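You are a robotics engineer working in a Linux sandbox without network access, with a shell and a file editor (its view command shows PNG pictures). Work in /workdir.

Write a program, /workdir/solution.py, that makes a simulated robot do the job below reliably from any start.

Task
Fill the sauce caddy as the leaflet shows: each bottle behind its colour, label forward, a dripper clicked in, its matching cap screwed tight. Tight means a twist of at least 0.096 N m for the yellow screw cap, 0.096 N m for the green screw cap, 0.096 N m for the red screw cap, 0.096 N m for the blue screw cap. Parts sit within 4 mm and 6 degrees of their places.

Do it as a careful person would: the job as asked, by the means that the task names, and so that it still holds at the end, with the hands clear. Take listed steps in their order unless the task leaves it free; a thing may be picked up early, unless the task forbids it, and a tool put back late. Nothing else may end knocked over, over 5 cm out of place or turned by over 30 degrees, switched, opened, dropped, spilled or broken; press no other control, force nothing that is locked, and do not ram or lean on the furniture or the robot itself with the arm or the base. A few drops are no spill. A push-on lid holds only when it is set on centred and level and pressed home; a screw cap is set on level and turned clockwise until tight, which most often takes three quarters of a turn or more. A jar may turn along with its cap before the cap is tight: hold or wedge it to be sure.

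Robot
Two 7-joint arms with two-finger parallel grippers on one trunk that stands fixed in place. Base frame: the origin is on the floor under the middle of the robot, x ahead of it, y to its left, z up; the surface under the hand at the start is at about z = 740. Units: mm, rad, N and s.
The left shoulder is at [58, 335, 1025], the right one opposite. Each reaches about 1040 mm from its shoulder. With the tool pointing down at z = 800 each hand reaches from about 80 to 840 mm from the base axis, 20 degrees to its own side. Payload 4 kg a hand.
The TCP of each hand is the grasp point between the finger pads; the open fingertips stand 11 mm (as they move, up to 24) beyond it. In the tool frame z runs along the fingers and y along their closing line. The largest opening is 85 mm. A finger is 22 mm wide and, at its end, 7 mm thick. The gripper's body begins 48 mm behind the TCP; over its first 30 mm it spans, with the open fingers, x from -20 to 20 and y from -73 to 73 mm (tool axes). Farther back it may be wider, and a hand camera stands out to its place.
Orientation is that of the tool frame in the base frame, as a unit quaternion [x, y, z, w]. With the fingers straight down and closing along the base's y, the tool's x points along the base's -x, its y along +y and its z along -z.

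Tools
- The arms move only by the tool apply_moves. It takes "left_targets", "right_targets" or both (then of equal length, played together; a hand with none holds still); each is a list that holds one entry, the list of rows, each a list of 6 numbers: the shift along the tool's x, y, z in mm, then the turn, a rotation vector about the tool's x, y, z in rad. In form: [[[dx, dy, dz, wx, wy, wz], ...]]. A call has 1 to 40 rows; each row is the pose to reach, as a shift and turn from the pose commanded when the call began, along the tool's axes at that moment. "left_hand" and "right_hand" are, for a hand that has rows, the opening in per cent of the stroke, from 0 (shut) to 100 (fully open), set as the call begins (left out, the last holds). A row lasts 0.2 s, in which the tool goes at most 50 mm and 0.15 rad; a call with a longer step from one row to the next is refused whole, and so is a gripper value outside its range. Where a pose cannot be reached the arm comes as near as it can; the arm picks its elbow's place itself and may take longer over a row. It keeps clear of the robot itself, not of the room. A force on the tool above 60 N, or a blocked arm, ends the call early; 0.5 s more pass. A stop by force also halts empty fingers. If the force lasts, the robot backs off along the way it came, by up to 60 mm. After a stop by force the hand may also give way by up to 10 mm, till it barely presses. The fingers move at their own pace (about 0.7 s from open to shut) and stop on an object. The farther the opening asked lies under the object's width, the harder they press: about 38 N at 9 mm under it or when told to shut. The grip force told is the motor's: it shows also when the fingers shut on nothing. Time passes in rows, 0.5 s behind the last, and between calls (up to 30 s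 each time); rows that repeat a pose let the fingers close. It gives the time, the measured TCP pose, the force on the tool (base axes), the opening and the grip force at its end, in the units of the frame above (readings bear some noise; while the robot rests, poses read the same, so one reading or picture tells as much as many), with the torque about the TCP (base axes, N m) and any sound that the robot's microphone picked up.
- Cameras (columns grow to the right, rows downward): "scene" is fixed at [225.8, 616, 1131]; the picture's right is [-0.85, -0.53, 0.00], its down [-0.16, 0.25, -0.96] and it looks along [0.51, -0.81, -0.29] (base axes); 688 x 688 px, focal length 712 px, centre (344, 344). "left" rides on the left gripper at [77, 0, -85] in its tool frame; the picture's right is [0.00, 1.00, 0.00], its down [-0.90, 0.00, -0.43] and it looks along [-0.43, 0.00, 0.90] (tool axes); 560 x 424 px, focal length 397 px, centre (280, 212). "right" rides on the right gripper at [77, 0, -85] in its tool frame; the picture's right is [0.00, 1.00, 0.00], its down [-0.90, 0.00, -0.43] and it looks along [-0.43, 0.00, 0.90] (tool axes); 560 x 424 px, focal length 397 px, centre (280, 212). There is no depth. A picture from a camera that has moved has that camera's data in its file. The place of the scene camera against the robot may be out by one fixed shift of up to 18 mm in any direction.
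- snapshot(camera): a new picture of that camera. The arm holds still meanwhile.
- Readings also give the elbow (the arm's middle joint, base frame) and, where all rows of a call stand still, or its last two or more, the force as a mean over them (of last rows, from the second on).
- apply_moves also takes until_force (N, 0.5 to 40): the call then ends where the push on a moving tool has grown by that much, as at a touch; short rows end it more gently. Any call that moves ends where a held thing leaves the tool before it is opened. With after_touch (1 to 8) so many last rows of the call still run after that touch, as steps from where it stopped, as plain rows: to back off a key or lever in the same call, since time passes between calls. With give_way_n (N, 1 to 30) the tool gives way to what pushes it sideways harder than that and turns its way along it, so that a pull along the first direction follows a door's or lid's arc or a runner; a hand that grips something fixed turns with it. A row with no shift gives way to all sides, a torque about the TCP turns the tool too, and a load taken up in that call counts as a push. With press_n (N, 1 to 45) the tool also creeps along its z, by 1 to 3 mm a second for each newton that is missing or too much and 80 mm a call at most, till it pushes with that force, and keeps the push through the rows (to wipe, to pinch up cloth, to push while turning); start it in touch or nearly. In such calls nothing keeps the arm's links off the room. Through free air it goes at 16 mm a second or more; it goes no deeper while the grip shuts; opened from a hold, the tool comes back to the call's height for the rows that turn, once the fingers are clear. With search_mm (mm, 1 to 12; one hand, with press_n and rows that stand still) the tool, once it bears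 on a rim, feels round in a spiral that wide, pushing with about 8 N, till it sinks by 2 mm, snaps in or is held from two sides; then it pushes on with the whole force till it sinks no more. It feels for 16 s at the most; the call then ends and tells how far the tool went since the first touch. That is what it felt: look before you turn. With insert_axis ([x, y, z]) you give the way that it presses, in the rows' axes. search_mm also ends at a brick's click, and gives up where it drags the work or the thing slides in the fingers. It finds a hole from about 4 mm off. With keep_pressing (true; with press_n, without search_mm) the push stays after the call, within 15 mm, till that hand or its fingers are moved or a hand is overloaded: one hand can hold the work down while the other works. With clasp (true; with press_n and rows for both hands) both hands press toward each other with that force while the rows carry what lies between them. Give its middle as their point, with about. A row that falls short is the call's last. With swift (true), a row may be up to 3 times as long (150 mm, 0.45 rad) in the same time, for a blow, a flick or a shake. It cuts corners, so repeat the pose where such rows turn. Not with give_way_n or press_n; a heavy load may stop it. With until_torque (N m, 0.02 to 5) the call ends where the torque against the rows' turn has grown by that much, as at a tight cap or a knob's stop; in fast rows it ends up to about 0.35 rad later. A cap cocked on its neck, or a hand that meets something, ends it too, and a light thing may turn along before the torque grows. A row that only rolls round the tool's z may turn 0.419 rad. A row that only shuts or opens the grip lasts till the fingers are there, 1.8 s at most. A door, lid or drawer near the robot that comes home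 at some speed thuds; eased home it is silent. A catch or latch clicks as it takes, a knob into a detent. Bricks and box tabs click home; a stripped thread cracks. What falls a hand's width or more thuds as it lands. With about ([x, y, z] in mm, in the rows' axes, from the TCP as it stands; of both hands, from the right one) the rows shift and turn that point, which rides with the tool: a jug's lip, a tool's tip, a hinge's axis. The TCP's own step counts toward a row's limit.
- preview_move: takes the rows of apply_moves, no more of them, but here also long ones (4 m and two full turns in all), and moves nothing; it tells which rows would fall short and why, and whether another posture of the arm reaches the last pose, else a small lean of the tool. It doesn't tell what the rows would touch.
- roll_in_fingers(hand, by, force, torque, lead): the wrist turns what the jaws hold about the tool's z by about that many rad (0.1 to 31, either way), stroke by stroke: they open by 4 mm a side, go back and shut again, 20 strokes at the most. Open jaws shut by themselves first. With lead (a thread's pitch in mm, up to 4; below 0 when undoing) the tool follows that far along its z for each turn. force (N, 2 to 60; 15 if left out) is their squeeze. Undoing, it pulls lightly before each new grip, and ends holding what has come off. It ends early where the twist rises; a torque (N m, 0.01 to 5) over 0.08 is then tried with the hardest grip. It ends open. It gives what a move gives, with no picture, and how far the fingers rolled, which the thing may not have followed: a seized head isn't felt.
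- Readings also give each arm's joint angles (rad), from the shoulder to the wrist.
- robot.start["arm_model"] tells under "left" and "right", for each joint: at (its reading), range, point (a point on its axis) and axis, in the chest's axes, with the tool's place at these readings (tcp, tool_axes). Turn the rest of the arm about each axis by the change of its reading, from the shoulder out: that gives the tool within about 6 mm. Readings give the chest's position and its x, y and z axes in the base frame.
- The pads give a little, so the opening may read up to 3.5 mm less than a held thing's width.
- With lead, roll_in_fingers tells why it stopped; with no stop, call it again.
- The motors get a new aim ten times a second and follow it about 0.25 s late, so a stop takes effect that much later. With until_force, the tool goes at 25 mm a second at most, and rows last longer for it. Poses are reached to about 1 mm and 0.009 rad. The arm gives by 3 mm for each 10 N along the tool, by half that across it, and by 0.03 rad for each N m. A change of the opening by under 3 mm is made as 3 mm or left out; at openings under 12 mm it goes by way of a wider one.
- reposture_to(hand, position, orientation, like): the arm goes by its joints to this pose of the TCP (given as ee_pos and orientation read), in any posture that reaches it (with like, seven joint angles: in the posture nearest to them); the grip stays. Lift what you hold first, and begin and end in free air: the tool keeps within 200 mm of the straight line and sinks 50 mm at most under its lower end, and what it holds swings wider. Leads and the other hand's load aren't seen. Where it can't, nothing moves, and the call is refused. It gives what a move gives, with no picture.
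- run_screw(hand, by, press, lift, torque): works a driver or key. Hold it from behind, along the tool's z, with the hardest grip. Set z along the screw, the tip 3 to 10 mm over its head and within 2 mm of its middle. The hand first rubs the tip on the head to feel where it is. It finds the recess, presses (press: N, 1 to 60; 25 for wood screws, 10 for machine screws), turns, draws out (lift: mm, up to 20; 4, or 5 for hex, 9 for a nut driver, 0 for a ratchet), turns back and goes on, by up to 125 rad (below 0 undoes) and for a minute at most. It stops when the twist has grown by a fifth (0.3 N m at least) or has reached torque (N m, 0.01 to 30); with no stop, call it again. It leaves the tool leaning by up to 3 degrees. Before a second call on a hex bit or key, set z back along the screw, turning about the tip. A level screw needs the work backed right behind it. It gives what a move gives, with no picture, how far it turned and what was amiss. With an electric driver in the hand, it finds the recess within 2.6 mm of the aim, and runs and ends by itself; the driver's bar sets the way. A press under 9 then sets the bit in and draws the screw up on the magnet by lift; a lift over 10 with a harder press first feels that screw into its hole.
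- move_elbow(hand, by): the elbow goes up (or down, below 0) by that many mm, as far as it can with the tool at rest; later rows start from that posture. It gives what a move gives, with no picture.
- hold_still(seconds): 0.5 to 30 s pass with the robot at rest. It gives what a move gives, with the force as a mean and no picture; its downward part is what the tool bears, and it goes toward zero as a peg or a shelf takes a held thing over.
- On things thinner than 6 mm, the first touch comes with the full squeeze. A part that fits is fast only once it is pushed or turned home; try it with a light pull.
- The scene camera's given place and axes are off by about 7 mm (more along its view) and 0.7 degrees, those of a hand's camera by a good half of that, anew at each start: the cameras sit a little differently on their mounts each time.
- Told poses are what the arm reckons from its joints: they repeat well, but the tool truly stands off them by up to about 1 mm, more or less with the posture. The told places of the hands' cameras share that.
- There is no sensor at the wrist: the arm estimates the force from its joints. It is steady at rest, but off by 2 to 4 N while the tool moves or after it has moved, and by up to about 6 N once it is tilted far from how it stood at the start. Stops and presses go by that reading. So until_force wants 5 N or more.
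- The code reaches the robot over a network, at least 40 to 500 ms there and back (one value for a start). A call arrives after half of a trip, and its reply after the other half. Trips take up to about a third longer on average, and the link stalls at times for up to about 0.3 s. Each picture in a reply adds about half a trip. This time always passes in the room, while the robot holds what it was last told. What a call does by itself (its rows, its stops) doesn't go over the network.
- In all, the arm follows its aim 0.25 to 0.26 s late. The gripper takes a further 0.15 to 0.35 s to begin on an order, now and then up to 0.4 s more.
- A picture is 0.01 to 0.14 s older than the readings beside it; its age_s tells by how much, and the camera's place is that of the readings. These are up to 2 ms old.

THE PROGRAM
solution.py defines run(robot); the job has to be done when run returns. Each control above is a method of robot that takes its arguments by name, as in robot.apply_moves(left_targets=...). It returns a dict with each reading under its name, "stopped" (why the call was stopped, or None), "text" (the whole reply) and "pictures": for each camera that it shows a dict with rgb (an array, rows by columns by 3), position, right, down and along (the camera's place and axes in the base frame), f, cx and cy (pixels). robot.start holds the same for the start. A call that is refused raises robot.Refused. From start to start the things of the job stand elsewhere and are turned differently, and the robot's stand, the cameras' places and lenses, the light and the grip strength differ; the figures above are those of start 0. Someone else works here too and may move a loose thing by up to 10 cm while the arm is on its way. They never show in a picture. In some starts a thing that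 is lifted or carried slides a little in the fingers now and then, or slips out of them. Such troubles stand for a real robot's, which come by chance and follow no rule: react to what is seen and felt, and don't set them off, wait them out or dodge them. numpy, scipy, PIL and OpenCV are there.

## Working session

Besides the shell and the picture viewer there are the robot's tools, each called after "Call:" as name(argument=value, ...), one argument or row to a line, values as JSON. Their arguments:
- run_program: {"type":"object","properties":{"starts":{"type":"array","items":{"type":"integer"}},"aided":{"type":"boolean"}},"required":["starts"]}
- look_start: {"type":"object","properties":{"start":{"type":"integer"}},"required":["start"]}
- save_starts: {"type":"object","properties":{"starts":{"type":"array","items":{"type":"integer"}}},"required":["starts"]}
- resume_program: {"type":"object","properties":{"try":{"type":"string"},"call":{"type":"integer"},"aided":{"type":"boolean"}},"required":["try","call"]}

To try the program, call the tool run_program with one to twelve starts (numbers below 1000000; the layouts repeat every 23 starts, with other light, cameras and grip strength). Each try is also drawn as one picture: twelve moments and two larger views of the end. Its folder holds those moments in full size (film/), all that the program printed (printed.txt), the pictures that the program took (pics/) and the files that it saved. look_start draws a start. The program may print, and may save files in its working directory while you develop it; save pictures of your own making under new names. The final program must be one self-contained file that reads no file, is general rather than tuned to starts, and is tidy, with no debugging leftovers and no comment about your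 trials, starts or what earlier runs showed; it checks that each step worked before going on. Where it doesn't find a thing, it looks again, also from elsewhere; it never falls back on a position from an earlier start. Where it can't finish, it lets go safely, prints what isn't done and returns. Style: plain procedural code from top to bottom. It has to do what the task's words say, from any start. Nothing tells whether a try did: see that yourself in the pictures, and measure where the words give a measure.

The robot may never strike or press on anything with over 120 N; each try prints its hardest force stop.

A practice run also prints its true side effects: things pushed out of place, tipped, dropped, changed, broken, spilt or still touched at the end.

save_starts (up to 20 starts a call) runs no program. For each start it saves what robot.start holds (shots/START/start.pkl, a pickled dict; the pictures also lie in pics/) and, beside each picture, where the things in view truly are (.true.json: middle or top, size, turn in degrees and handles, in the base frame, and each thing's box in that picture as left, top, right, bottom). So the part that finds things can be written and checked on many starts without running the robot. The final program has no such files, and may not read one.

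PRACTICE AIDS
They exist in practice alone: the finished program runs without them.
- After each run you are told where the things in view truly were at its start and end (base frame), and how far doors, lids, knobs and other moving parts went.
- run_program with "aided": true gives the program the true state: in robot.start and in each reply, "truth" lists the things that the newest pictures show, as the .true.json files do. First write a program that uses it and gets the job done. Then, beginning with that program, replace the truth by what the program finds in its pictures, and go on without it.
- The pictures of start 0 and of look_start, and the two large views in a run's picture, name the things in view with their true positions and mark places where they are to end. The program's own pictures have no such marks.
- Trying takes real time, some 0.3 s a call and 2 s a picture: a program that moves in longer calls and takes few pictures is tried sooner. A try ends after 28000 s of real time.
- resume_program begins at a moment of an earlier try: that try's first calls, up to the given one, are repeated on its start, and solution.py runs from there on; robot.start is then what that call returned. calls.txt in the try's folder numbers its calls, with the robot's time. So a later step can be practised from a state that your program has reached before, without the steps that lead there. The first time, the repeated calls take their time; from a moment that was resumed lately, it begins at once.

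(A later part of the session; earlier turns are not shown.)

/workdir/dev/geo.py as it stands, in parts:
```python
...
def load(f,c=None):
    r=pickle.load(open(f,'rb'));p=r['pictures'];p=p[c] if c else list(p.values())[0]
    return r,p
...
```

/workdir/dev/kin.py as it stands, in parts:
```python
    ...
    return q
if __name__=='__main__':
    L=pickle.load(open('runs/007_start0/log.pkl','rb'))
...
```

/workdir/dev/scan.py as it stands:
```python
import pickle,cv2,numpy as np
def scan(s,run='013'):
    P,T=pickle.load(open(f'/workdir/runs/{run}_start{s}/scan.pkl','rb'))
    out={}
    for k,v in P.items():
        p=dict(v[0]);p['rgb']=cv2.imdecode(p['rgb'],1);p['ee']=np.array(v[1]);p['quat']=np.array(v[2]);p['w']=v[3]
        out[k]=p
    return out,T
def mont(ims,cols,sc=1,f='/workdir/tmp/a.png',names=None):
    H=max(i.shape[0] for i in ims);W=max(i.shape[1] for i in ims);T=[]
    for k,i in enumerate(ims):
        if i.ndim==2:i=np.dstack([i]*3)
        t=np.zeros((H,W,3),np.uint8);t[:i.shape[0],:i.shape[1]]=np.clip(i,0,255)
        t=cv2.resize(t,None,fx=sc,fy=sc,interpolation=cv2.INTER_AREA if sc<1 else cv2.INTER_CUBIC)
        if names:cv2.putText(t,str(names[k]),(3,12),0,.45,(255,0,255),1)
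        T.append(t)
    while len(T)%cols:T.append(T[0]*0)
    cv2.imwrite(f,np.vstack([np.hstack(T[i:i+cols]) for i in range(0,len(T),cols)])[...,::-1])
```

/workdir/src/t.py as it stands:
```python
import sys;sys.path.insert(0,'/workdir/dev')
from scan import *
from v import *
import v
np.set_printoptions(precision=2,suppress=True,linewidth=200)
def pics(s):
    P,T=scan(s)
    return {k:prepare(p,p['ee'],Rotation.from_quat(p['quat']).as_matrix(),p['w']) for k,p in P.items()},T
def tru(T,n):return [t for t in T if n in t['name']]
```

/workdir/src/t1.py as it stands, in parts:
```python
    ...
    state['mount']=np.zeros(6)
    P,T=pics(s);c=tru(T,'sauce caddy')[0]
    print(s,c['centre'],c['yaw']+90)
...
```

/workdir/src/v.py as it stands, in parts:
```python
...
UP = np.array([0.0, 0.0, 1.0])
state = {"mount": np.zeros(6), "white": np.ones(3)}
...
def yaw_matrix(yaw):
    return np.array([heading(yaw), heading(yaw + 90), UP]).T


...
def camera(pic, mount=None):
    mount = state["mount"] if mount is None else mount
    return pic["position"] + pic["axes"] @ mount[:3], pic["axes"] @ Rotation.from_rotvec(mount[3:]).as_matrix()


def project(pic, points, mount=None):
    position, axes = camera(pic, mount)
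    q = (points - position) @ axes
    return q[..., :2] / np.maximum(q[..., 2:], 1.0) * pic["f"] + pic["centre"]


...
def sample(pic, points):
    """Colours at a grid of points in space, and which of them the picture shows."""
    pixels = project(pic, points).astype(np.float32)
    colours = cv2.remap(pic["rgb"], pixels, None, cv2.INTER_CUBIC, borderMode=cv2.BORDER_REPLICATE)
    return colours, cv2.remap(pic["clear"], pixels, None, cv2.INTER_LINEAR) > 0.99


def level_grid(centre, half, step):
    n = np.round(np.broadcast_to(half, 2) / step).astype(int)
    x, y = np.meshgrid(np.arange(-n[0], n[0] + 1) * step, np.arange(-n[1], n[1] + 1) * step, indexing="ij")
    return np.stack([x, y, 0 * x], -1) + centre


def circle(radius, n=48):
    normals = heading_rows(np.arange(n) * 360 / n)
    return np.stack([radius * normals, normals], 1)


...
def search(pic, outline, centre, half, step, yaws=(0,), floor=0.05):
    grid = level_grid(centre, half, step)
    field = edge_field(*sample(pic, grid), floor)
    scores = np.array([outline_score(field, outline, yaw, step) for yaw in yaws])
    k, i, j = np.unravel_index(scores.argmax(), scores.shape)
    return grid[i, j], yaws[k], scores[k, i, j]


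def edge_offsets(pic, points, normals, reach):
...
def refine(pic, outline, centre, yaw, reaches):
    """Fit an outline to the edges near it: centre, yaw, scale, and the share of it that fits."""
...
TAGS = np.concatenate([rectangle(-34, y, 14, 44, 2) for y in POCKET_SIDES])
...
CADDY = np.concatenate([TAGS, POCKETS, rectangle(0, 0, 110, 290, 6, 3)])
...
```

View /workdir/tmp/a.png

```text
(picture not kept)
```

```bash
cd /workdir/src; cat >> v.py <<'E'


def edge_sightings(pic, outline, centre, yaw, scale, reach):
    """Where the picture shows each point of an outline: the points, their normals and their pixels."""
    arms, normals = (outline @ yaw_matrix(yaw).T).transpose(1, 0, 2)
    offsets, good = edge_offsets(pic, centre + scale * arms, normals, reach)
    return outline[good], project(pic, centre + scale * arms + offsets[:, None] * normals)[good]


def edge_misses(pic, points, normals, pixels, mount):
    at = project(pic, points, mount)
    along = project(pic, points + np.cross(UP, normals), mount) - at
    off = pixels - at
    return (along[:, 0] * off[:, 1] - along[:, 1] * off[:, 0]) / np.linalg.norm(along, axis=1)
E
cat > t2.py <<'E'
from t import *
import pickle
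def obs(P,ks,O):
    out=[]
    for k in ks:
        p,y,sc=search(P[k],CADDY,np.array([750,0,776.]),(200,280),2,np.arange(-44,45,2))
        c,y,s,_=refine(P[k],TAGS,p,y,(4,2.5,2))
        out.append((P[k],)+edge_sightings(P[k],O,c,y,s,2))
    return out,c,y
def ba(o,c,y):
    def res(x):
        R=yaw_matrix(x[9]);r=[]
        for pic,ol,px in o:
            a,n=(ol@R.T).transpose(1,0,2)
            r.append(edge_misses(pic,x[6:9]+a+x[10]*n,n,px,x[:6]))
        return np.concatenate(r)
    s=least_squares(res,np.r_[np.zeros(6),c,y,0],loss='cauchy',f_scale=.4,x_scale=np.r_[1,1,1,[.003]*3,1,1,1,.3,.3])
    return s
if __name__=='__main__':
  M={}
  for s in range(1,9):
    state['mount']=np.zeros(6)
    P,T=pics(s);t=tru(T,'sauce caddy')[0]
    print(s,t['centre'],t['yaw']+90)
    for ks in(['V2','V3','V4','C0','C1','C2'],['V2','V4','C1'],['V3','C0','C2']):
        o,c,y=obs(P,ks,TAGS);r=ba(o,c,y);x=r.x
        print('  ',x[:3],np.degrees(x[3:6]),x[6:],np.median(np.abs(r.fun)).round(2))
        M.setdefault(s,x)
  pickle.dump(M,open('M.pkl','wb'))
E
python t2.py
```

```text
1 [762.0, 15.0, 758.0] -4.0
   [ 0.28 -1.66  4.78] [-0.18  0.18 -0.05] [763.88  14.89 777.26  -4.     0.13] 0.16
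   [ 1.05 -4.43  3.92] [-0.37  0.11 -0.  ] [765.41  13.86 779.67  -4.06   0.09] 0.18
   [-0.52 -5.79 -3.75] [-0.72  0.2   0.61] [762.08  15.6  786.57  -4.69   0.11] 0.12
2 [782.0, 1.0, 758.0] -3.0
   [-2.33 -2.56 -4.9 ] [-0.16  0.44  0.05] [781.22   1.3  778.29  -3.33   0.12] 0.18
   [-2.28 -3.69 -6.45] [-0.31  0.44 -0.01] [781.2    1.21 780.23  -3.27   0.1 ] 0.19
   [-2.31 -4.98 -9.69] [-0.42  0.44  0.53] [780.3    1.23 783.76  -3.84   0.11] 0.15
3 [772.0, 29.0, 758.0] -4.0
   [ 3.14 -5.09  4.46] [ 0.55 -0.27  0.04] [771.54  30.61 777.    -3.64   0.1 ] 0.15
   [ 5.63 -9.6  -0.59] [-0.25 -0.38  0.29] [771.16  28.45 783.76  -3.89   0.05] 0.14
   [ -0.83 -10.93  -6.32] [-0.06 -0.34 -0.  ] [770.39  34.9  788.88  -3.59   0.08] 0.13
4 [796.0, 31.0, 758.0] 11.0
   [-1.7  -2.04  4.04] [-0.33  0.13  0.15] [797.84  31.59 779.05  10.62   0.09] 0.12
   [-3.01 -1.45  4.92] [-0.18  0.16  0.02] [797.9   32.58 778.92  10.74   0.06] 0.13
   [-0.47 -2.36  3.13] [-0.32  0.18  0.57] [798.03  30.12 780.16  10.19   0.08] 0.1
5 [765.0, 10.0, 758.0] 0.0
   [ 0.25 -1.34 -7.37] [-0.   -0.01  0.21] [765.41  10.37 778.18   0.28   0.09] 0.15
   [-0.44  0.19 -5.9 ] [0.18 0.11 0.4 ] [765.31  10.43 776.96   0.06   0.05] 0.12
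   [ -1.01  -4.24 -14.1 ] [-0.48 -0.01  0.59] [763.3   11.34 785.14  -0.11   0.09] 0.12
6 [770.0, 6.0, 758.0] -7.0
   [ 1.91  4.7  -1.87] [ 0.56 -0.26  0.39] [768.72   7.37 777.51  -6.46   0.16] 0.24
   [ 1.41  2.67 -3.37] [ 0.43 -0.17  0.17] [769.52   7.33 779.16  -6.24   0.13] 0.23
   [ -5.55  -5.41 -18.51] [-0.31 -0.17 -0.13] [768.99  14.46 795.08  -5.9    0.18] 0.22
7 [792.0, 12.0, 758.0] 11.0
   [ 0.    2.07 -2.21] [ 0.29  0.36 -0.03] [793.01  10.07 777.26  10.52   0.13] 0.14
   [-0.68  1.36 -2.17] [ 0.31  0.34 -0.16] [793.57  10.97 777.99  10.65   0.09] 0.14
   [ -5.38  -6.51 -14.34] [-0.91  0.42  0.01] [790.25  14.5  790.18  10.47   0.11] 0.12
8 [766.0, 32.0, 758.0] -2.0
   [-3.25 -1.63 -3.09] [-0.04 -0.34 -0.29] [767.39  32.66 779.35  -2.22   0.15] 0.18
   [-1.8  -2.94 -2.54] [-0.16 -0.45 -0.  ] [768.34  31.39 779.64  -2.49   0.1 ] 0.2
   [ -6.15  -7.42 -10.58] [-0.51 -0.25 -0.25] [767.91  35.25 788.    -2.27   0.15] 0.16
```

```bash
cd /workdir/src; cat > t3.py <<'E'
from t import *
import pickle
M=pickle.load(open('M.pkl','rb'))
ims=[]
for s in (1,4,6):
    state['mount']=M[s][:6]
    P,T=pics(s);p=P['V1']
    im=(np.clip(p['rgb']/255,0,1)**.6*255).astype(np.uint8)
    im=cv2.resize(im,None,fx=4,fy=4,interpolation=cv2.INTER_CUBIC)
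    for sg in(1,-1):
        for a,b in[([-11,42.5,-25],[-11,42.5,11]),([11,42.5,-25],[11,42.5,11]),([-11,42.5,11],[11,42.5,11]),([11,42.5,11],[11,49.5,11])]:
            for t in np.linspace(0,1,9):
                X=(np.array(a)*(1-t)+np.array(b)*t)*[1,sg,1]
                u=(project(p,p['tcp']+p['tool']@X)+.5)*4-.5
                cv2.circle(im,tuple(np.round(u).astype(int)),1,(255,0,0),-1)
    ims+= [im[1080:,:700],im[1080:,-700:]]
mont(ims,2,.9)
E
python t3.py
```

```text
(no output)
```

View /workdir/tmp/a.png

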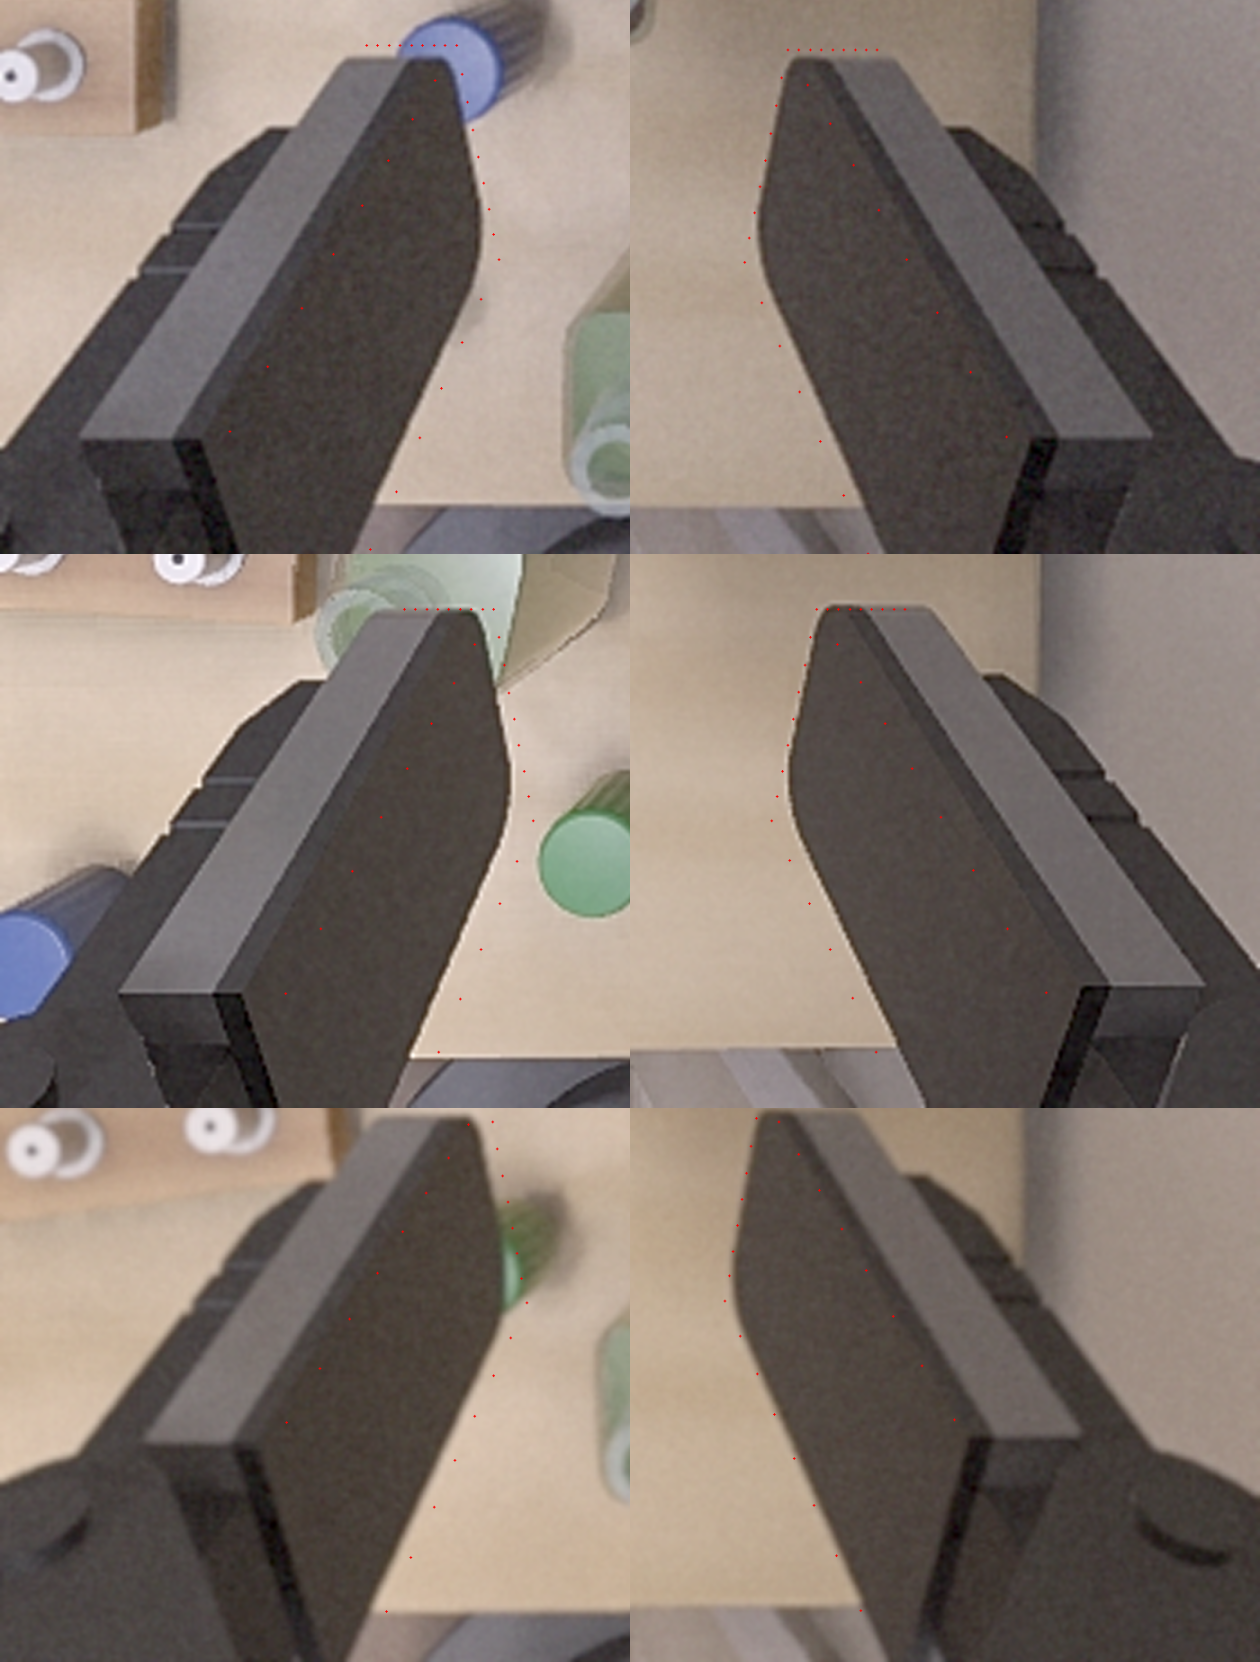

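```bash
cd /workdir/src; python - <<'E'
s=open('v.py').read()
s=s[:s.index('def edge_sightings')]
s+='''def edge_pixels(pic, points, normals, reach):
    offsets, good = edge_offsets(pic, points, normals, reach)
    return project(pic, points + offsets[:, None] * normals), good


def edge_misses(pic, points, tangents, pixels, mount):
    at = project(pic, points, mount)
    along = project(pic, points + tangents, mount) - at
    off = pixels - at
    return (along[:, 0] * off[:, 1] - along[:, 1] * off[:, 0]) / np.linalg.norm(along, axis=1)


def finger_edges(h=42.55, tip=11):
    """The outline of the open fingers in the tool frame: rows of (point, normal, tangent)."""
    rows = [[[-11, h, z], [0, -1, 0], [0, 0, 1]] for z in np.linspace(-20, 3, 16)]
    rows += [[[x, h, tip], [0, -1, 0], [1, 0, 0]] for x in np.linspace(-4, 6, 8)]
    rows += [[[11, h + y, tip], [0.6, 0, 0.8], [0, 1, 0]] for y in np.linspace(2, 5.5, 12)]
    return np.concatenate([rows, np.array(rows) * [1, -1, 1]])
'''
open('v.py','w').write(s)
E
cat > t2.py <<'E'
from t import *
import pickle
def calib(P,ks,FE,wf=1):
    state['mount']=np.zeros(6)
    views=[]
    for k in ks:
        pic=P[k]
        p,y,sc=search(pic,CADDY,np.array([750,0,776.]),(200,280),2,np.arange(-44,45,2))
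        c,y,s,_=refine(pic,TAGS,p,y,(4,2.5,2))
        a,n=(TAGS@yaw_matrix(y).T).transpose(1,0,2)
        px,g=edge_pixels(pic,c+s*a,n,2)
        views.append((pic,TAGS[g],px[g]))
    mean=dict(pic,rgb=np.mean([P[k]['rgb'] for k in ks],0),clear=np.ones_like(pic['clear']))
    fp,fn,ft=(FE@pic['tool'].T).transpose(1,0,2);fp=fp+pic['tcp']
    x=np.r_[np.zeros(6),c,y]
    for reach in (12,6,2,1.5):
        fpx,fg=edge_pixels(mean,fp,fn,reach)
        def res(x):
            r=[wf*edge_misses(mean,fp,ft,fpx,x[:6])[fg]]
            for pic,ol,px in views:
                a,n=(ol@yaw_matrix(x[9]).T).transpose(1,0,2)
                r.append(edge_misses(pic,x[6:9]+a+.1*n,np.cross(UP,n),px,x[:6]))
            return np.concatenate(r)
        s=least_squares(res,x,loss='soft_l1',f_scale=.4,x_scale=np.r_[1,1,1,[.003]*3,1,1,1,.3])
        x=s.x;state['mount']=x[:6]
    return x,s.fun[:fg.sum()]/wf,s.fun[fg.sum():]
if __name__=='__main__':
  M={};M0=pickle.load(open('M.pkl','rb'));D=[]
  for s in range(1,9):
    P,T=pics(s);t=tru(T,'sauce caddy')[0]
    print(s,t['centre'],t['yaw']+90)
    for ks in(['V2','V3','V4','C0','C1','C2'],['V2','V4','C1'],['V3','C0','C2']):
        x,f,r=calib(P,ks,finger_edges())
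        print('  ',x[:3],np.degrees(x[3:6]),x[6:],np.median(np.abs(r)).round(2),len(f),np.array([g.mean() for g in np.split(f,[16,24,36,52,60])]))
        M.setdefault(s,x)
    D.append(np.r_[M[s][:3]-M0[s][:3],M[s][6:9]-np.r_[t['centre'][:2],776]])
  print(np.mean(D,0),np.std(D,0))
  pickle.dump(M,open('M2.pkl','wb'))
E
python t2.py
```

```text
1 [762.0, 15.0, 758.0] -4.0
   [ 0.2  -1.44  5.33] [-0.14  0.2  -0.03] [764.    14.85 776.86  -4.02] 0.17 64 [ 2.87 -0.3  -0.25 -0.54 -0.52 -0.41]
   [-0.11 -0.67  7.85] [0.13 0.18 0.08] [765.11  14.86 774.77  -4.14] 0.18 60 [-1.09  0.18 -0.51  2.28 -0.68   nan]
   [ 0.25 -0.98  6.34] [-0.11  0.32  0.12] [763.88  14.39 776.28  -4.2 ] 0.14 63 [ 2.09  0.36 -0.46  1.46 -0.61 -0.56]
2 [782.0, 1.0, 758.0] -3.0
   [-2.15 -2.2  -3.16] [-0.02  0.48  0.11] [781.95   0.94 776.81  -3.42] 0.22 59 [ 0.22  0.14  5.64 -0.43 -0.13   nan]
   [-3.06 -4.08 -2.44] [ 0.09  0.62 -0.01] [784.37   0.96 775.81  -3.3 ] 0.22 69 [ 0.85 -3.11  0.11 -2.57 -0.26 -1.24]
   [-2.99 -3.6  -1.06] [-0.09  0.83 -0.02] [783.81   0.35 775.33  -3.3 ] 0.2 69 [ 0.52 -2.35  0.09  0.07  1.42 -1.37]
3 [772.0, 29.0, 758.0] -4.0
   [ 3.56 -7.3   4.68] [ 0.44 -0.16  0.13] [773.29  29.8  777.17  -3.75] 0.15 48 [1.22 2.16 0.19 0.02  nan  nan]
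   [ 3.18 -7.8   4.59] [ 0.48 -0.14  0.03] [773.8   29.69 777.56  -3.66] 0.18 56 [ 1.51  0.75 -2.88  0.01 -0.08   nan]
   [ 3.52 -7.38  5.07] [ 0.4  -0.14 -0.  ] [773.48  29.9  776.43  -3.62] 0.16 48 [ 1.29  0.28 -0.73 -0.08   nan   nan]
4 [796.0, 31.0, 758.0] 11.0
   [-1.99 -1.28  5.16] [-0.22  0.14  0.13] [797.85  31.81 778.07  10.64] 0.15 61 [ 2.57  0.95 -2.14 -1.05 -0.86 -0.14]
   [-1.33 -1.12  6.54] [-0.12  0.03  0.32] [798.65  31.63 776.63  10.44] 0.15 64 [-0.05 -1.22 -1.17 -2.04 -0.75 -0.28]
   [-2.23 -0.65  7.38] [-0.12  0.33  0.01] [798.59  31.41 776.07  10.77] 0.12 63 [ 1.88 -0.65 -0.2   1.59 -0.76 -0.26]
5 [765.0, 10.0, 758.0] 0.0
   [-0.67 -0.46 -5.88] [0.17 0.07 0.17] [765.69  10.92 776.99   0.34] 0.19 70 [ 3.27 -0.28  0.89 -2.98  0.37 -0.45]
   [-0.12  0.77 -4.62] [0.31 0.06 0.4 ] [765.68  10.45 775.1    0.06] 0.14 72 [ 0.35 -0.99  4.4  -0.78  1.94 -0.49]
   [-1.51  0.25 -2.7 ] [ 0.17  0.2  -0.28] [766.26  11.23 773.99   0.77] 0.15 68 [ 0.13  1.   -0.18  0.37  0.29 -1.96]
6 [770.0, 6.0, 758.0] -7.0
   [ 2.31  3.95 -0.91] [ 0.58 -0.24  0.47] [769.76   6.84 776.86  -6.54] 0.28 72 [ 2.37 -0.56  1.84 -3.48  0.28 -1.85]
   [2.56 3.86 0.24] [ 0.66 -0.25  0.48] [770.41   6.52 775.45  -6.55] 0.26 72 [ 0.58 -2.21  3.12 -2.98  0.73 -1.27]
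   [1.87 4.52 1.47] [ 0.68 -0.18  0.07] [770.88   7.09 774.13  -6.12] 0.3 72 [ 0.49 -3.82  0.24 -0.57  2.71 -3.02]
7 [792.0, 12.0, 758.0] 11.0
   [-0.49  0.95 -1.84] [ 0.3   0.37 -0.11] [794.08  10.79 777.41  10.6 ] 0.15 72 [ 2.31 -1.14  1.37 -1.52  1.   -3.11]
   [-0.4   1.6  -0.05] [ 0.5   0.31 -0.09] [794.8   10.99 775.23  10.57] 0.17 71 [ 0.47 -3.1   0.73 -1.46  1.32 -1.  ]
   [-1.12  1.05 -0.08] [ 0.29  0.54 -0.28] [794.59  10.85 775.81  10.75] 0.16 72 [ 0.5  -3.91  0.38 -0.51  2.53 -3.  ]
8 [766.0, 32.0, 758.0] -2.0
   [-2.1  -0.91 -1.32] [ 0.04 -0.39 -0.08] [767.56  31.74 777.56  -2.42] 0.23 68 [ 3.02 -0.56 -0.18 -2.89 -0.04 -0.12]
   [-1.25  1.16 -0.89] [-0.   -0.58  0.25] [765.77  31.9  776.91  -2.72] 0.22 72 [-0.29  1.17 -0.99  0.02  0.    0.69]
   [-2.23  0.35  1.19] [ 0.27 -0.26 -0.14] [768.11  31.37 775.67  -2.39] 0.21 68 [ 0.47 -1.92 -0.08  0.51  1.13 -1.27]
[ 0.05 -0.14  1.03  1.15  0.21  1.22] [0.6  1.04 0.57 0.85 0.71 0.41]/workdir/src/t2.py:34: RuntimeWarning: Mean of empty slice.
  print('  ',x[:3],np.degrees(x[3:6]),x[6:],np.median(np.abs(r)).round(2),len(f),np.array([g.mean() for g in np.split(f,[16,24,36,52,60])]))
numpy/_core/_methods.py:144: RuntimeWarning: invalid value encountered in scalar divide
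  ret = ret.dtype.type(ret / rcount)
```

```bash
cd /workdir/src; cat > t4.py <<'E'
from t import *
import pickle
M=pickle.load(open('M.pkl','rb'))
def fe(h=42.55,tip=11,xl=-11,tip2=11,tilt=0):
    rows = [[[xl, h+tilt*z, z], [0, -1, 0], [0, 0, 1]] for z in np.linspace(-20, 3, 16)]
    rows += [[[x, h+tilt*11, tip2], [0, -1, 0], [1, 0, 0]] for x in np.linspace(-4, 6, 8)]
    rows += [[[11, h + y, tip], [0.6, 0, 0.8], [0, 1, 0]] for y in np.linspace(2, 5.5, 12)]
    return np.concatenate([rows, np.array(rows) * [1, -1, 1]])
D=[];ims=[]
for s in range(1,9):
    P,T=pics(s);ks=['V0','V1','V2','V3','V4','C0','C1','C2']
    pic=P['V1'];mean=dict(pic,rgb=np.mean([P[k]['rgb'] for k in ks],0),clear=np.ones_like(pic['clear']))
    m=M[s][:6].copy()
    for reach in(6,3,2):
        state['mount']=m
        fp,fn,ft=(fe()@pic['tool'].T).transpose(1,0,2);fp=fp+pic['tcp']
        px,g=edge_pixels(mean,fp,fn,reach)
        r=least_squares(lambda t:edge_misses(mean,fp,ft,px,np.r_[t,m[3:]])[g],m[:3],loss='soft_l1',f_scale=.3)
        m=np.r_[r.x,m[3:]]
    e=edge_misses(mean,fp,ft,px,m)
    print(s,m[:3]-M[s][:3],g.sum(),np.array([(k.mean(),k[-1]-k[0]) for k in np.split(e,[16,24,36,52,60])]).T.ravel(),[P[k]['position'].dtype for k in ks[:0]])
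    im=cv2.resize(mean['rgb'],None,fx=3,fy=3)
    for u in px:cv2.circle(im,tuple(np.round((u+.5)*3-.5).astype(int)),1,(255,0,0),-1)
    ims.append(np.hstack([im[800:,:520],im[800:,-520:]]))
mont(ims[:4],2,.8)
E
python t4.py
```

```text
1 [0.08 0.09 3.96] 63 [-0.48 -4.95  0.66  0.85  4.31 -1.    8.35 -0.24 -3.44 -8.62  0.27  0.45] []
2 [ 0.52 -2.01  5.08] 68 [ 0.01 -5.1   0.41  0.05  3.78 -0.51  3.69 -0.09 -5.1  -4.42  0.31  0.19] []
3 [ 0.38 -2.82  0.58] 55 [ 1.   -0.4   1.63 -1.31  0.38  0.04  0.06  0.17  0.4  -4.5   0.34 -0.03] []
4 [0.21 1.14 5.35] 63 [-0.89 -5.69  0.99  0.88  4.05 -1.48  8.51 -0.35 -1.46 -8.52 -0.13  0.64] []
5 [-0.61  0.76  6.08] 70 [ 0.26 -4.21  1.25 -0.27  4.28 -0.8  -0.09 -0.47 -2.39 -0.61  0.16  4.14] []
6 [ 0.42 -1.05  4.94] 72 [ 0.27 -5.41  0.51 -0.31  5.06 -0.33 -0.25 -0.39 -5.37 -0.44  0.46  0.41] []
7 [-0.24 -1.71  3.82] 71 [ 0.27 -5.22  1.03 -0.32  4.51 -0.55  0.32 -0.25 -3.62 -0.67  0.3   0.62] []
8 [0.54 0.46 6.33] 67 [-0.21 -5.32  0.12  0.08  4.51 -0.25  5.66 -0.34 -0.31 -4.31  0.39  0.04] []
```

View /workdir/tmp/a.png

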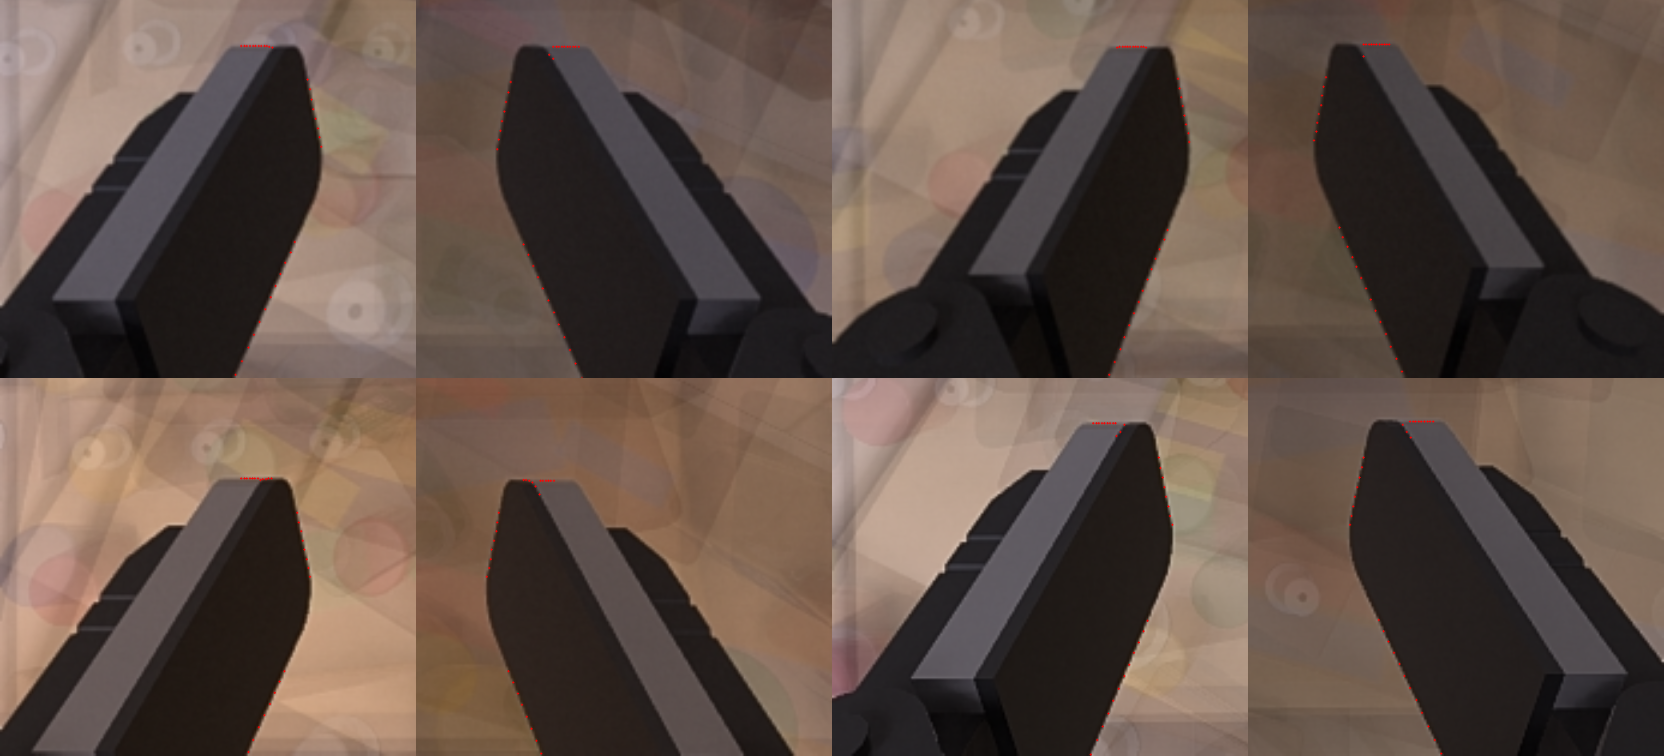

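```bash
cd /workdir/src; cat > t4.py <<'E'
from t import *
import pickle
M=pickle.load(open('M.pkl','rb'))
ims=[]
for s in range(1,9):
    P,T=pics(s);ks=['V0','V1','V2','V3','V4','C0','C1','C2']
    pic=P['V1'];mean=dict(pic,rgb=np.mean([P[k]['rgb'] for k in ks],0),clear=np.ones_like(pic['clear']))
    state['mount']=M[s][:6].copy()
    pos,ax=camera(pic);c=(pos-pic['tcp'])@pic['tool']
    out=[]
    for sg in(1,-1):
        for pts,n in[([[-10,42.55,z] for z in np.linspace(-8,3,8)],[1,0,0]),([[x,42.55,9.5] for x in np.linspace(-4,6,8)],[0,0,1]),([[11,y,10] for y in np.linspace(45,49,8)],[0,0,1])]:
            p=np.array(pts)*[1,sg,1];n=np.array([n]*8,float)
            o,g=edge_offsets(mean,pic['tcp']+p@pic['tool'].T,n@pic['tool'].T,9 if n[0,0] or p[0,0]<10 else 4)
            q=((p+o[:,None]*n)*n).sum(1)
            out.append((np.median(q),q[-1]-q[0]))
    print(s,c,np.array(out).T.ravel())
    if s in(1,4,7):
      for sg in (1,-1):
        z,x=np.meshgrid(np.arange(-35,20,.15),np.arange(20,-20,-.15))
        col,_=sample(mean,pic['tcp']+np.stack([x,x*0+42.55*sg,z],-1)@pic['tool'].T)
        col=(np.clip(col/255,0,1)**.5*255)
        for v_ in(11,-11):col[np.abs(x-v_)<.075]=[255,0,0]
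        for v_ in(11,0,-26.5):col[np.abs(z-v_)<.075]=[255,0,0]
        ims.append(col)
mont(ims,2,1.5)
E
python t4.py
```

```text
1 [ 77.43   0.36 -80.9 ] [-8.8  10.77  9.93 -8.68  9.9   9.45 -0.04  0.27  0.06 -0.02 -0.16  0.1 ]
2 [ 80.9   -1.93 -90.59] [-11.54  10.28   6.33  -9.12   7.1    6.33   0.05  -0.02   1.38   0.13  -0.13   0.  ]
3 [ 80.     2.54 -79.98] [-11.96  10.32   6.33  -9.91   8.74   6.36   0.14   0.04   3.44   0.     0.07  -0.05]
4 [ 78.25  -2.26 -81.57] [-7.76 10.42 11.23 -6.87  8.75 10.91 -0.    0.15 -0.19  0.15  0.26 -0.02]
5 [ 83.28  -0.17 -92.41] [-6.23  7.42 10.19 -8.74 10.6  10.53  0.16  0.68 -0.12 -0.06  0.33  0.06]
6 [ 75.34   1.21 -89.05] [-10.61  11.11   7.83  -8.74   8.61   7.7   -0.13  -0.08  -0.01   0.07   0.02   0.09]
7 [ 75.32   0.01 -89.43] [-10.24   9.95   6.74 -11.07  10.56   6.87   0.11  -0.15   0.12   0.28  -0.35  -0.21]
8 [ 81.05  -3.32 -87.87] [-8.66 10.12  9.81 -6.42  7.48  9.74  0.03 -0.01  0.02  0.02  0.79  0.13]
```

View /workdir/tmp/a.png

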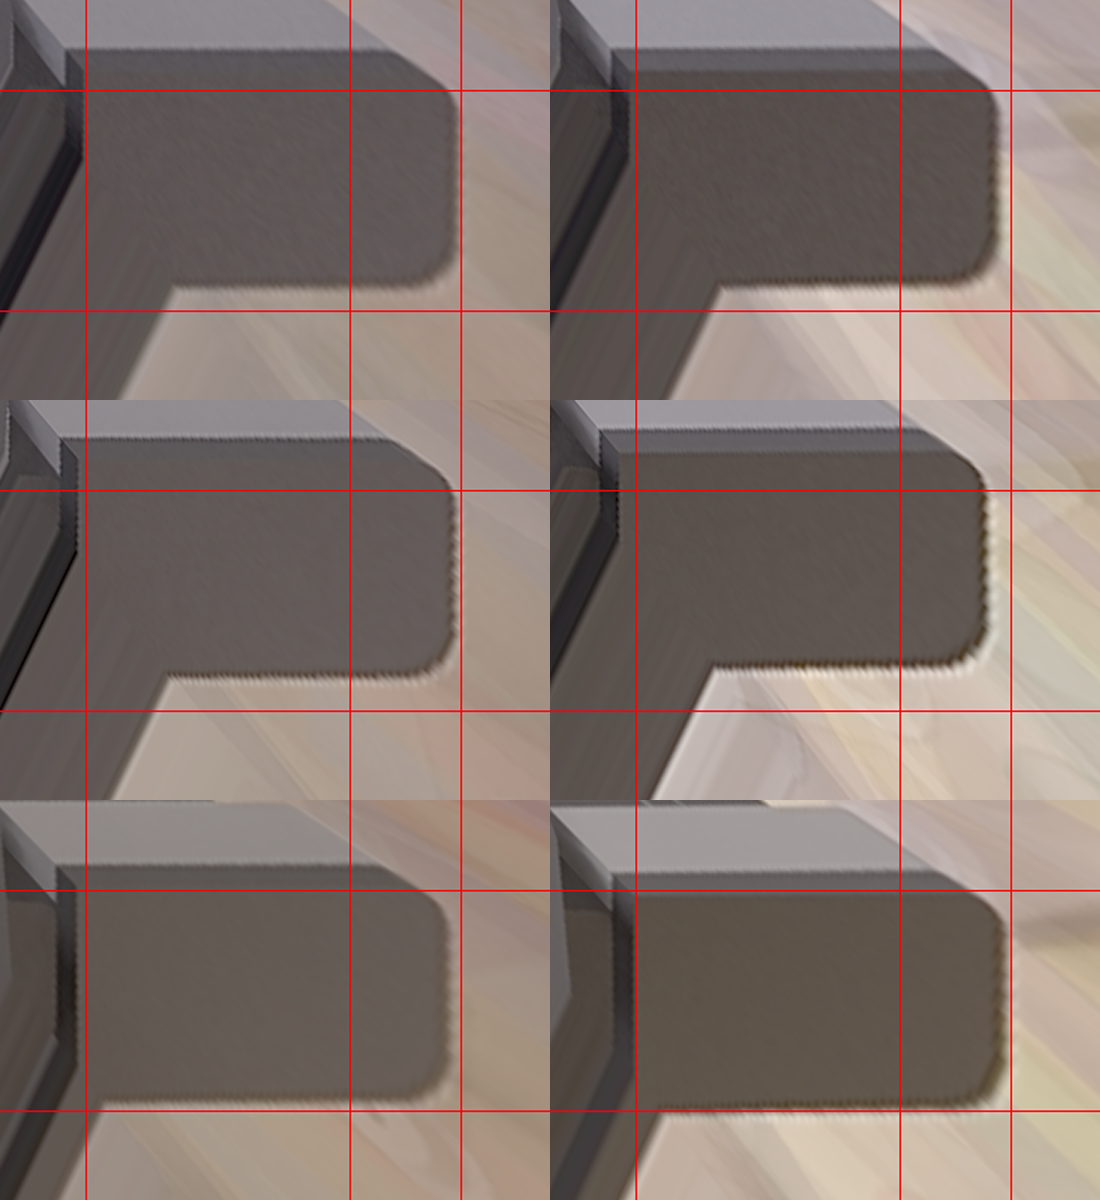

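```bash
cd /workdir/src; python - <<'E'
s=open('v.py').read()
s=s[:s.index('def finger_edges')]
s+='''def finger_edges(h=42.55, tip=11):
    """The outline of the open fingers in the tool frame: rows of (point, normal, tangent)."""
    rows = [[[-11, h, z], [0, -1, 0], [0, 0, 1]] for z in np.linspace(-8, 4, 12)]
    rows += [[[x, h, tip], [0, -1, 0], [1, 0, 0]] for x in np.linspace(-5, 5, 12)]
    return np.concatenate([rows, np.array(rows) * [1, -1, 1]])
'''
open('v.py','w').write(s)
s=open('t2.py').read()
s=s.replace("wf=1)","wf=4)").replace("[16,24,36,52,60]","[12,24,36]")
s=s.replace("M.setdefault(s,x)","""M.setdefault(s,x)
        pic=P['V1'];mean=dict(pic,rgb=np.mean([P[k]['rgb'] for k in ks],0),clear=np.ones_like(pic['clear']))
        p=np.array([[10,y,9] for y in (45,46,47,48,-45,-46,-47,-48)]);n=np.array([[.8,0,.6]]*8)
        print('      tip',np.median(edge_offsets(mean,pic['tcp']+p@pic['tool'].T,n@pic['tool'].T,2)[0]).round(2),end='')""")
open('t2.py','w').write(s)
E
python t2.py
```

```text
1 [762.0, 15.0, 758.0] -4.0
   [0.17 0.87 5.48] [-0.07  0.15  0.03] [762.18  15.11 775.95  -4.07] 0.2 48 [ 0.04 -0.08  0.02 -0.01]
      tip -0.99   [0.06 0.56 5.41] [-0.08  0.16  0.13] [762.53  15.05 776.48  -4.18] 0.2 48 [ 0.03 -0.05  0.01  0.01]
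      tip -0.61   [0.21 0.9  5.47] [-0.06  0.14  0.06] [762.    15.14 776.54  -4.12] 0.14 48 [ 0.   -0.01 -0.    0.03]
      tip -0.982 [782.0, 1.0, 758.0] -3.0
   [-2.06 -2.   -3.01] [-0.    0.45  0.11] [781.86   1.   776.72  -3.41] 0.22 48 [-0.03  0.08 -0.04  0.  ]
      tip -0.92   [-2.18 -2.35 -3.07] [-0.02  0.49  0.22] [782.18   0.86 776.43  -3.5 ] 0.21 48 [ 0.02 -0.03  0.04 -0.03]
      tip -0.63   [-2.39 -2.21 -2.91] [-0.09  0.56  0.01] [781.8    0.82 776.6   -3.32] 0.17 48 [-0.01  0.01  0.    0.01]
      tip -0.913 [772.0, 29.0, 758.0] -4.0
   [ 4.31 -4.61  5.83] [ 0.63 -0.41  0.1 ] [771.86  30.18 775.78  -3.72] 0.2 48 [-0.17  0.28 -0.16  0.08]
      tip -1.0   [-3.15  9.81 10.69] [1.77 0.06 0.04] [764.73  35.72 769.19  -3.67] 0.25 46 [ 0.12 -0.78  0.47 -0.19]
      tip -0.45   [-1.21 -1.8  13.92] [ 1.07  0.32 -1.16] [774.14  32.46 768.36  -2.48] 0.19 44 [ 0.23  0.84  0.06 -0.23]
      tip -1.454 [796.0, 31.0, 758.0] 11.0
   [-2.    1.22  6.1 ] [-0.12  0.14  0.18] [796.24  31.45 776.62  10.6 ] 0.19 48 [ 0.03  0.01 -0.02 -0.  ]
      tip -0.45   [-0.64  0.83  6.08] [-0.19 -0.03  0.41] [796.52  31.05 776.6   10.36] 0.18 48 [-0.05  0.1  -0.05  0.04]
      tip -0.29   [-2.26  1.17  6.14] [-0.15  0.25  0.14] [796.22  31.01 776.78  10.63] 0.12 48 [ 0.02 -0.    0.01  0.01]
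      tip -0.455 [765.0, 10.0, 758.0] 0.0
   [-0.46  1.76 -5.27] [ 0.26 -0.03  0.18] [764.16  11.07 775.99   0.32] 0.21 48 [-0.01  0.06 -0.06  0.04]
      tip -0.6   [-0.06  1.51 -5.46] [ 0.27 -0.04  0.23] [764.5   10.95 775.63   0.22] 0.17 48 [-0.08  0.1  -0.11  0.09]
      tip -0.33   [-1.57  0.56 -3.18] [ 0.08 -0.1  -0.96] [765.94  12.67 772.95   1.48] 0.16 47 [-0.12  0.61 -0.09  0.1 ]
      tip -0.26 [770.0, 6.0, 758.0] -7.0
   [ 2.74  5.88 -0.48] [ 0.68 -0.4   0.44] [768.54   7.22 776.03  -6.51] 0.3 48 [-0.07  0.11 -0.09  0.04]
      tip -0.64   [ 3.27  5.27 -0.25] [ 0.64 -0.45  0.45] [768.9    6.95 775.58  -6.51] 0.3 48 [-0.1   0.11 -0.08  0.04]
      tip 0.03   [ 2.56  5.91 -0.47] [ 0.7  -0.34  0.34] [768.8    7.13 775.67  -6.38] 0.28 48 [ 0.01 -0.    0.03 -0.02]
      tip -0.657 [792.0, 12.0, 758.0] 11.0
   [-0.64  2.39 -2.04] [ 0.31  0.44 -0.03] [792.79  10.22 777.14  10.52] 0.17 48 [ 0.07 -0.07  0.07 -0.07]
      tip -0.59   [-0.14  2.77 -1.3 ] [ 0.38  0.29 -0.04] [792.86  10.56 776.75  10.52] 0.15 48 [-0.01  0.02 -0.02  0.02]
      tip -0.33   [-0.68  2.29 -2.02] [ 0.27  0.47 -0.  ] [792.62  10.06 777.3   10.47] 0.15 48 [ 0.02 -0.02  0.02 -0.03]
      tip -0.538 [766.0, 32.0, 758.0] -2.0
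   [-1.69  1.58 -0.69] [ 0.15 -0.51 -0.05] [765.86  31.86 776.39  -2.45] 0.29 48 [-0.01  0.01 -0.08  0.04]
      tip -1.13   [-1.4   1.05 -0.64] [ 0.09 -0.61  0.06] [766.2   32.06 776.48  -2.54] 0.24 48 [-0.06  0.08 -0.09  0.07]
      tip -0.73   [-1.79  1.75 -0.75] [ 0.23 -0.48 -0.09] [765.97  31.71 776.9   -2.43] 0.23 48 [ 0.   -0.   -0.02  0.02]
      tip -0.97[ 0.26  1.83  1.51 -0.19  0.26  0.33] [0.79 1.24 0.71 0.65 0.93 0.44]
```

```bash
cd /workdir/src; cat > t5.py <<'E'
from t import *
import pickle
M=pickle.load(open('M2.pkl','rb'))
ims=[];prof=[]
for s in (1,3,4,6):
    P,T=pics(s);state['mount']=M[s][:6]
    for b in tru(T,'bottle'):
        p=P[b['name']];c=np.r_[b['centre'][:2],856.]
        q,_,sc=search(p,np.concatenate([circle(6.2),circle(11.5)]),c,30,.7)
        r=refine(p,circle(6.2),q,0,(2,1))
        r2=refine(p,circle(11.5),q,0,(1.5,.8))
        print(s,b['name'][:5],q-c,round(sc,2),r[0]-c,np.round(r[2]*6.2,2),round(r[3],2),r2[0]-c,np.round(r2[2]*11.5,2),round(r2[3],2))
        g=level_grid(np.zeros(3),(26,26),.2)@yaw_matrix(b['yaw']+90).T
        if s in(1,4):
            ims.append(sample(p,g[::-1,::-1]+r[0])[0]*1.4)
            ims.append(sample(p,g[::-1,::-1]+r[0]-36*UP)[0]*1.4)
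for im in ims:
    for k in range(0,261,25):im[128:133,(k+5)%261]=[255,0,255]
mont(ims,4,1.5)
E
python t5.py
```

```text
1 yello [-0.7  0.7  0. ] 0.74 [-1.37  0.42  0.  ] 5.43 0.94 [-1.26  0.4   0.  ] 10.38 0.77
1 green [0. 0. 0.] 0.76 [ 0.25 -0.08  0.  ] 6.1 0.94 [-0.21 -0.13  0.  ] 10.28 0.67
1 red-l [0. 0. 0.] 0.79 [0.03 0.43 0.  ] 6.1 0.92 [-0.61  0.37  0.  ] 10.52 0.58
1 blue- [-0.7  0.   0. ] 0.89 [-0.4  -0.05  0.  ] 6.06 0.77 [-1.12 -0.07  0.  ] 10.55 0.73
3 yello [-0.7  1.4  0. ] 0.72 [-1.03  0.96  0.  ] 5.52 0.81 [-0.81  1.11  0.  ] 10.27 0.75
3 green [-0.7  0.7  0. ] 0.65 [-0.46  0.92  0.  ] 6.11 0.92 [-0.66  0.73  0.  ] 10.18 0.62
3 red-l [0.  0.7 0. ] 0.78 [-0.08  0.87  0.  ] 6.06 0.88 [-0.3   0.75  0.  ] 10.3 0.85
3 blue- [0.  1.4 0. ] 0.83 [0.11 1.17 0.  ] 6.05 0.75 [-0.23  1.06  0.  ] 10.32 0.9
4 yello [-0.7  0.7  0. ] 0.74 [-0.87  1.11  0.  ] 5.44 0.83 [-0.76  1.08  0.  ] 10.45 0.65
4 green [0. 0. 0.] 0.74 [0.51 0.13 0.  ] 6.12 0.92 [-0.28  0.15  0.  ] 10.39 0.6
4 red-l [0.  0.7 0. ] 0.83 [0.51 0.96 0.  ] 6.09 0.81 [-0.18  1.02  0.  ] 10.55 0.73
4 blue- [0.  0.7 0. ] 0.84 [0.15 0.38 0.  ] 6.1 0.85 [-0.23  0.46  0.  ] 10.34 0.69
6 yello [-1.4  1.4  0. ] 0.76 [-2.24  1.52  0.  ] 5.2 0.73 [-2.14  1.65  0.  ] 10.53 0.58
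6 green [-1.4  1.4  0. ] 0.8 [-0.77  1.68  0.  ] 6.01 0.96 [-1.45  1.63  0.  ] 10.32 0.75
6 red-l [-1.4  1.4  0. ] 0.85 [-1.12  1.23  0.  ] 5.95 0.83 [-1.86  1.21  0.  ] 10.46 0.6
6 blue- [-1.4  1.4  0. ] 0.86 [-0.55  1.62  0.  ] 5.93 0.88 [-1.15  1.55  0.  ] 10.38 0.65
```

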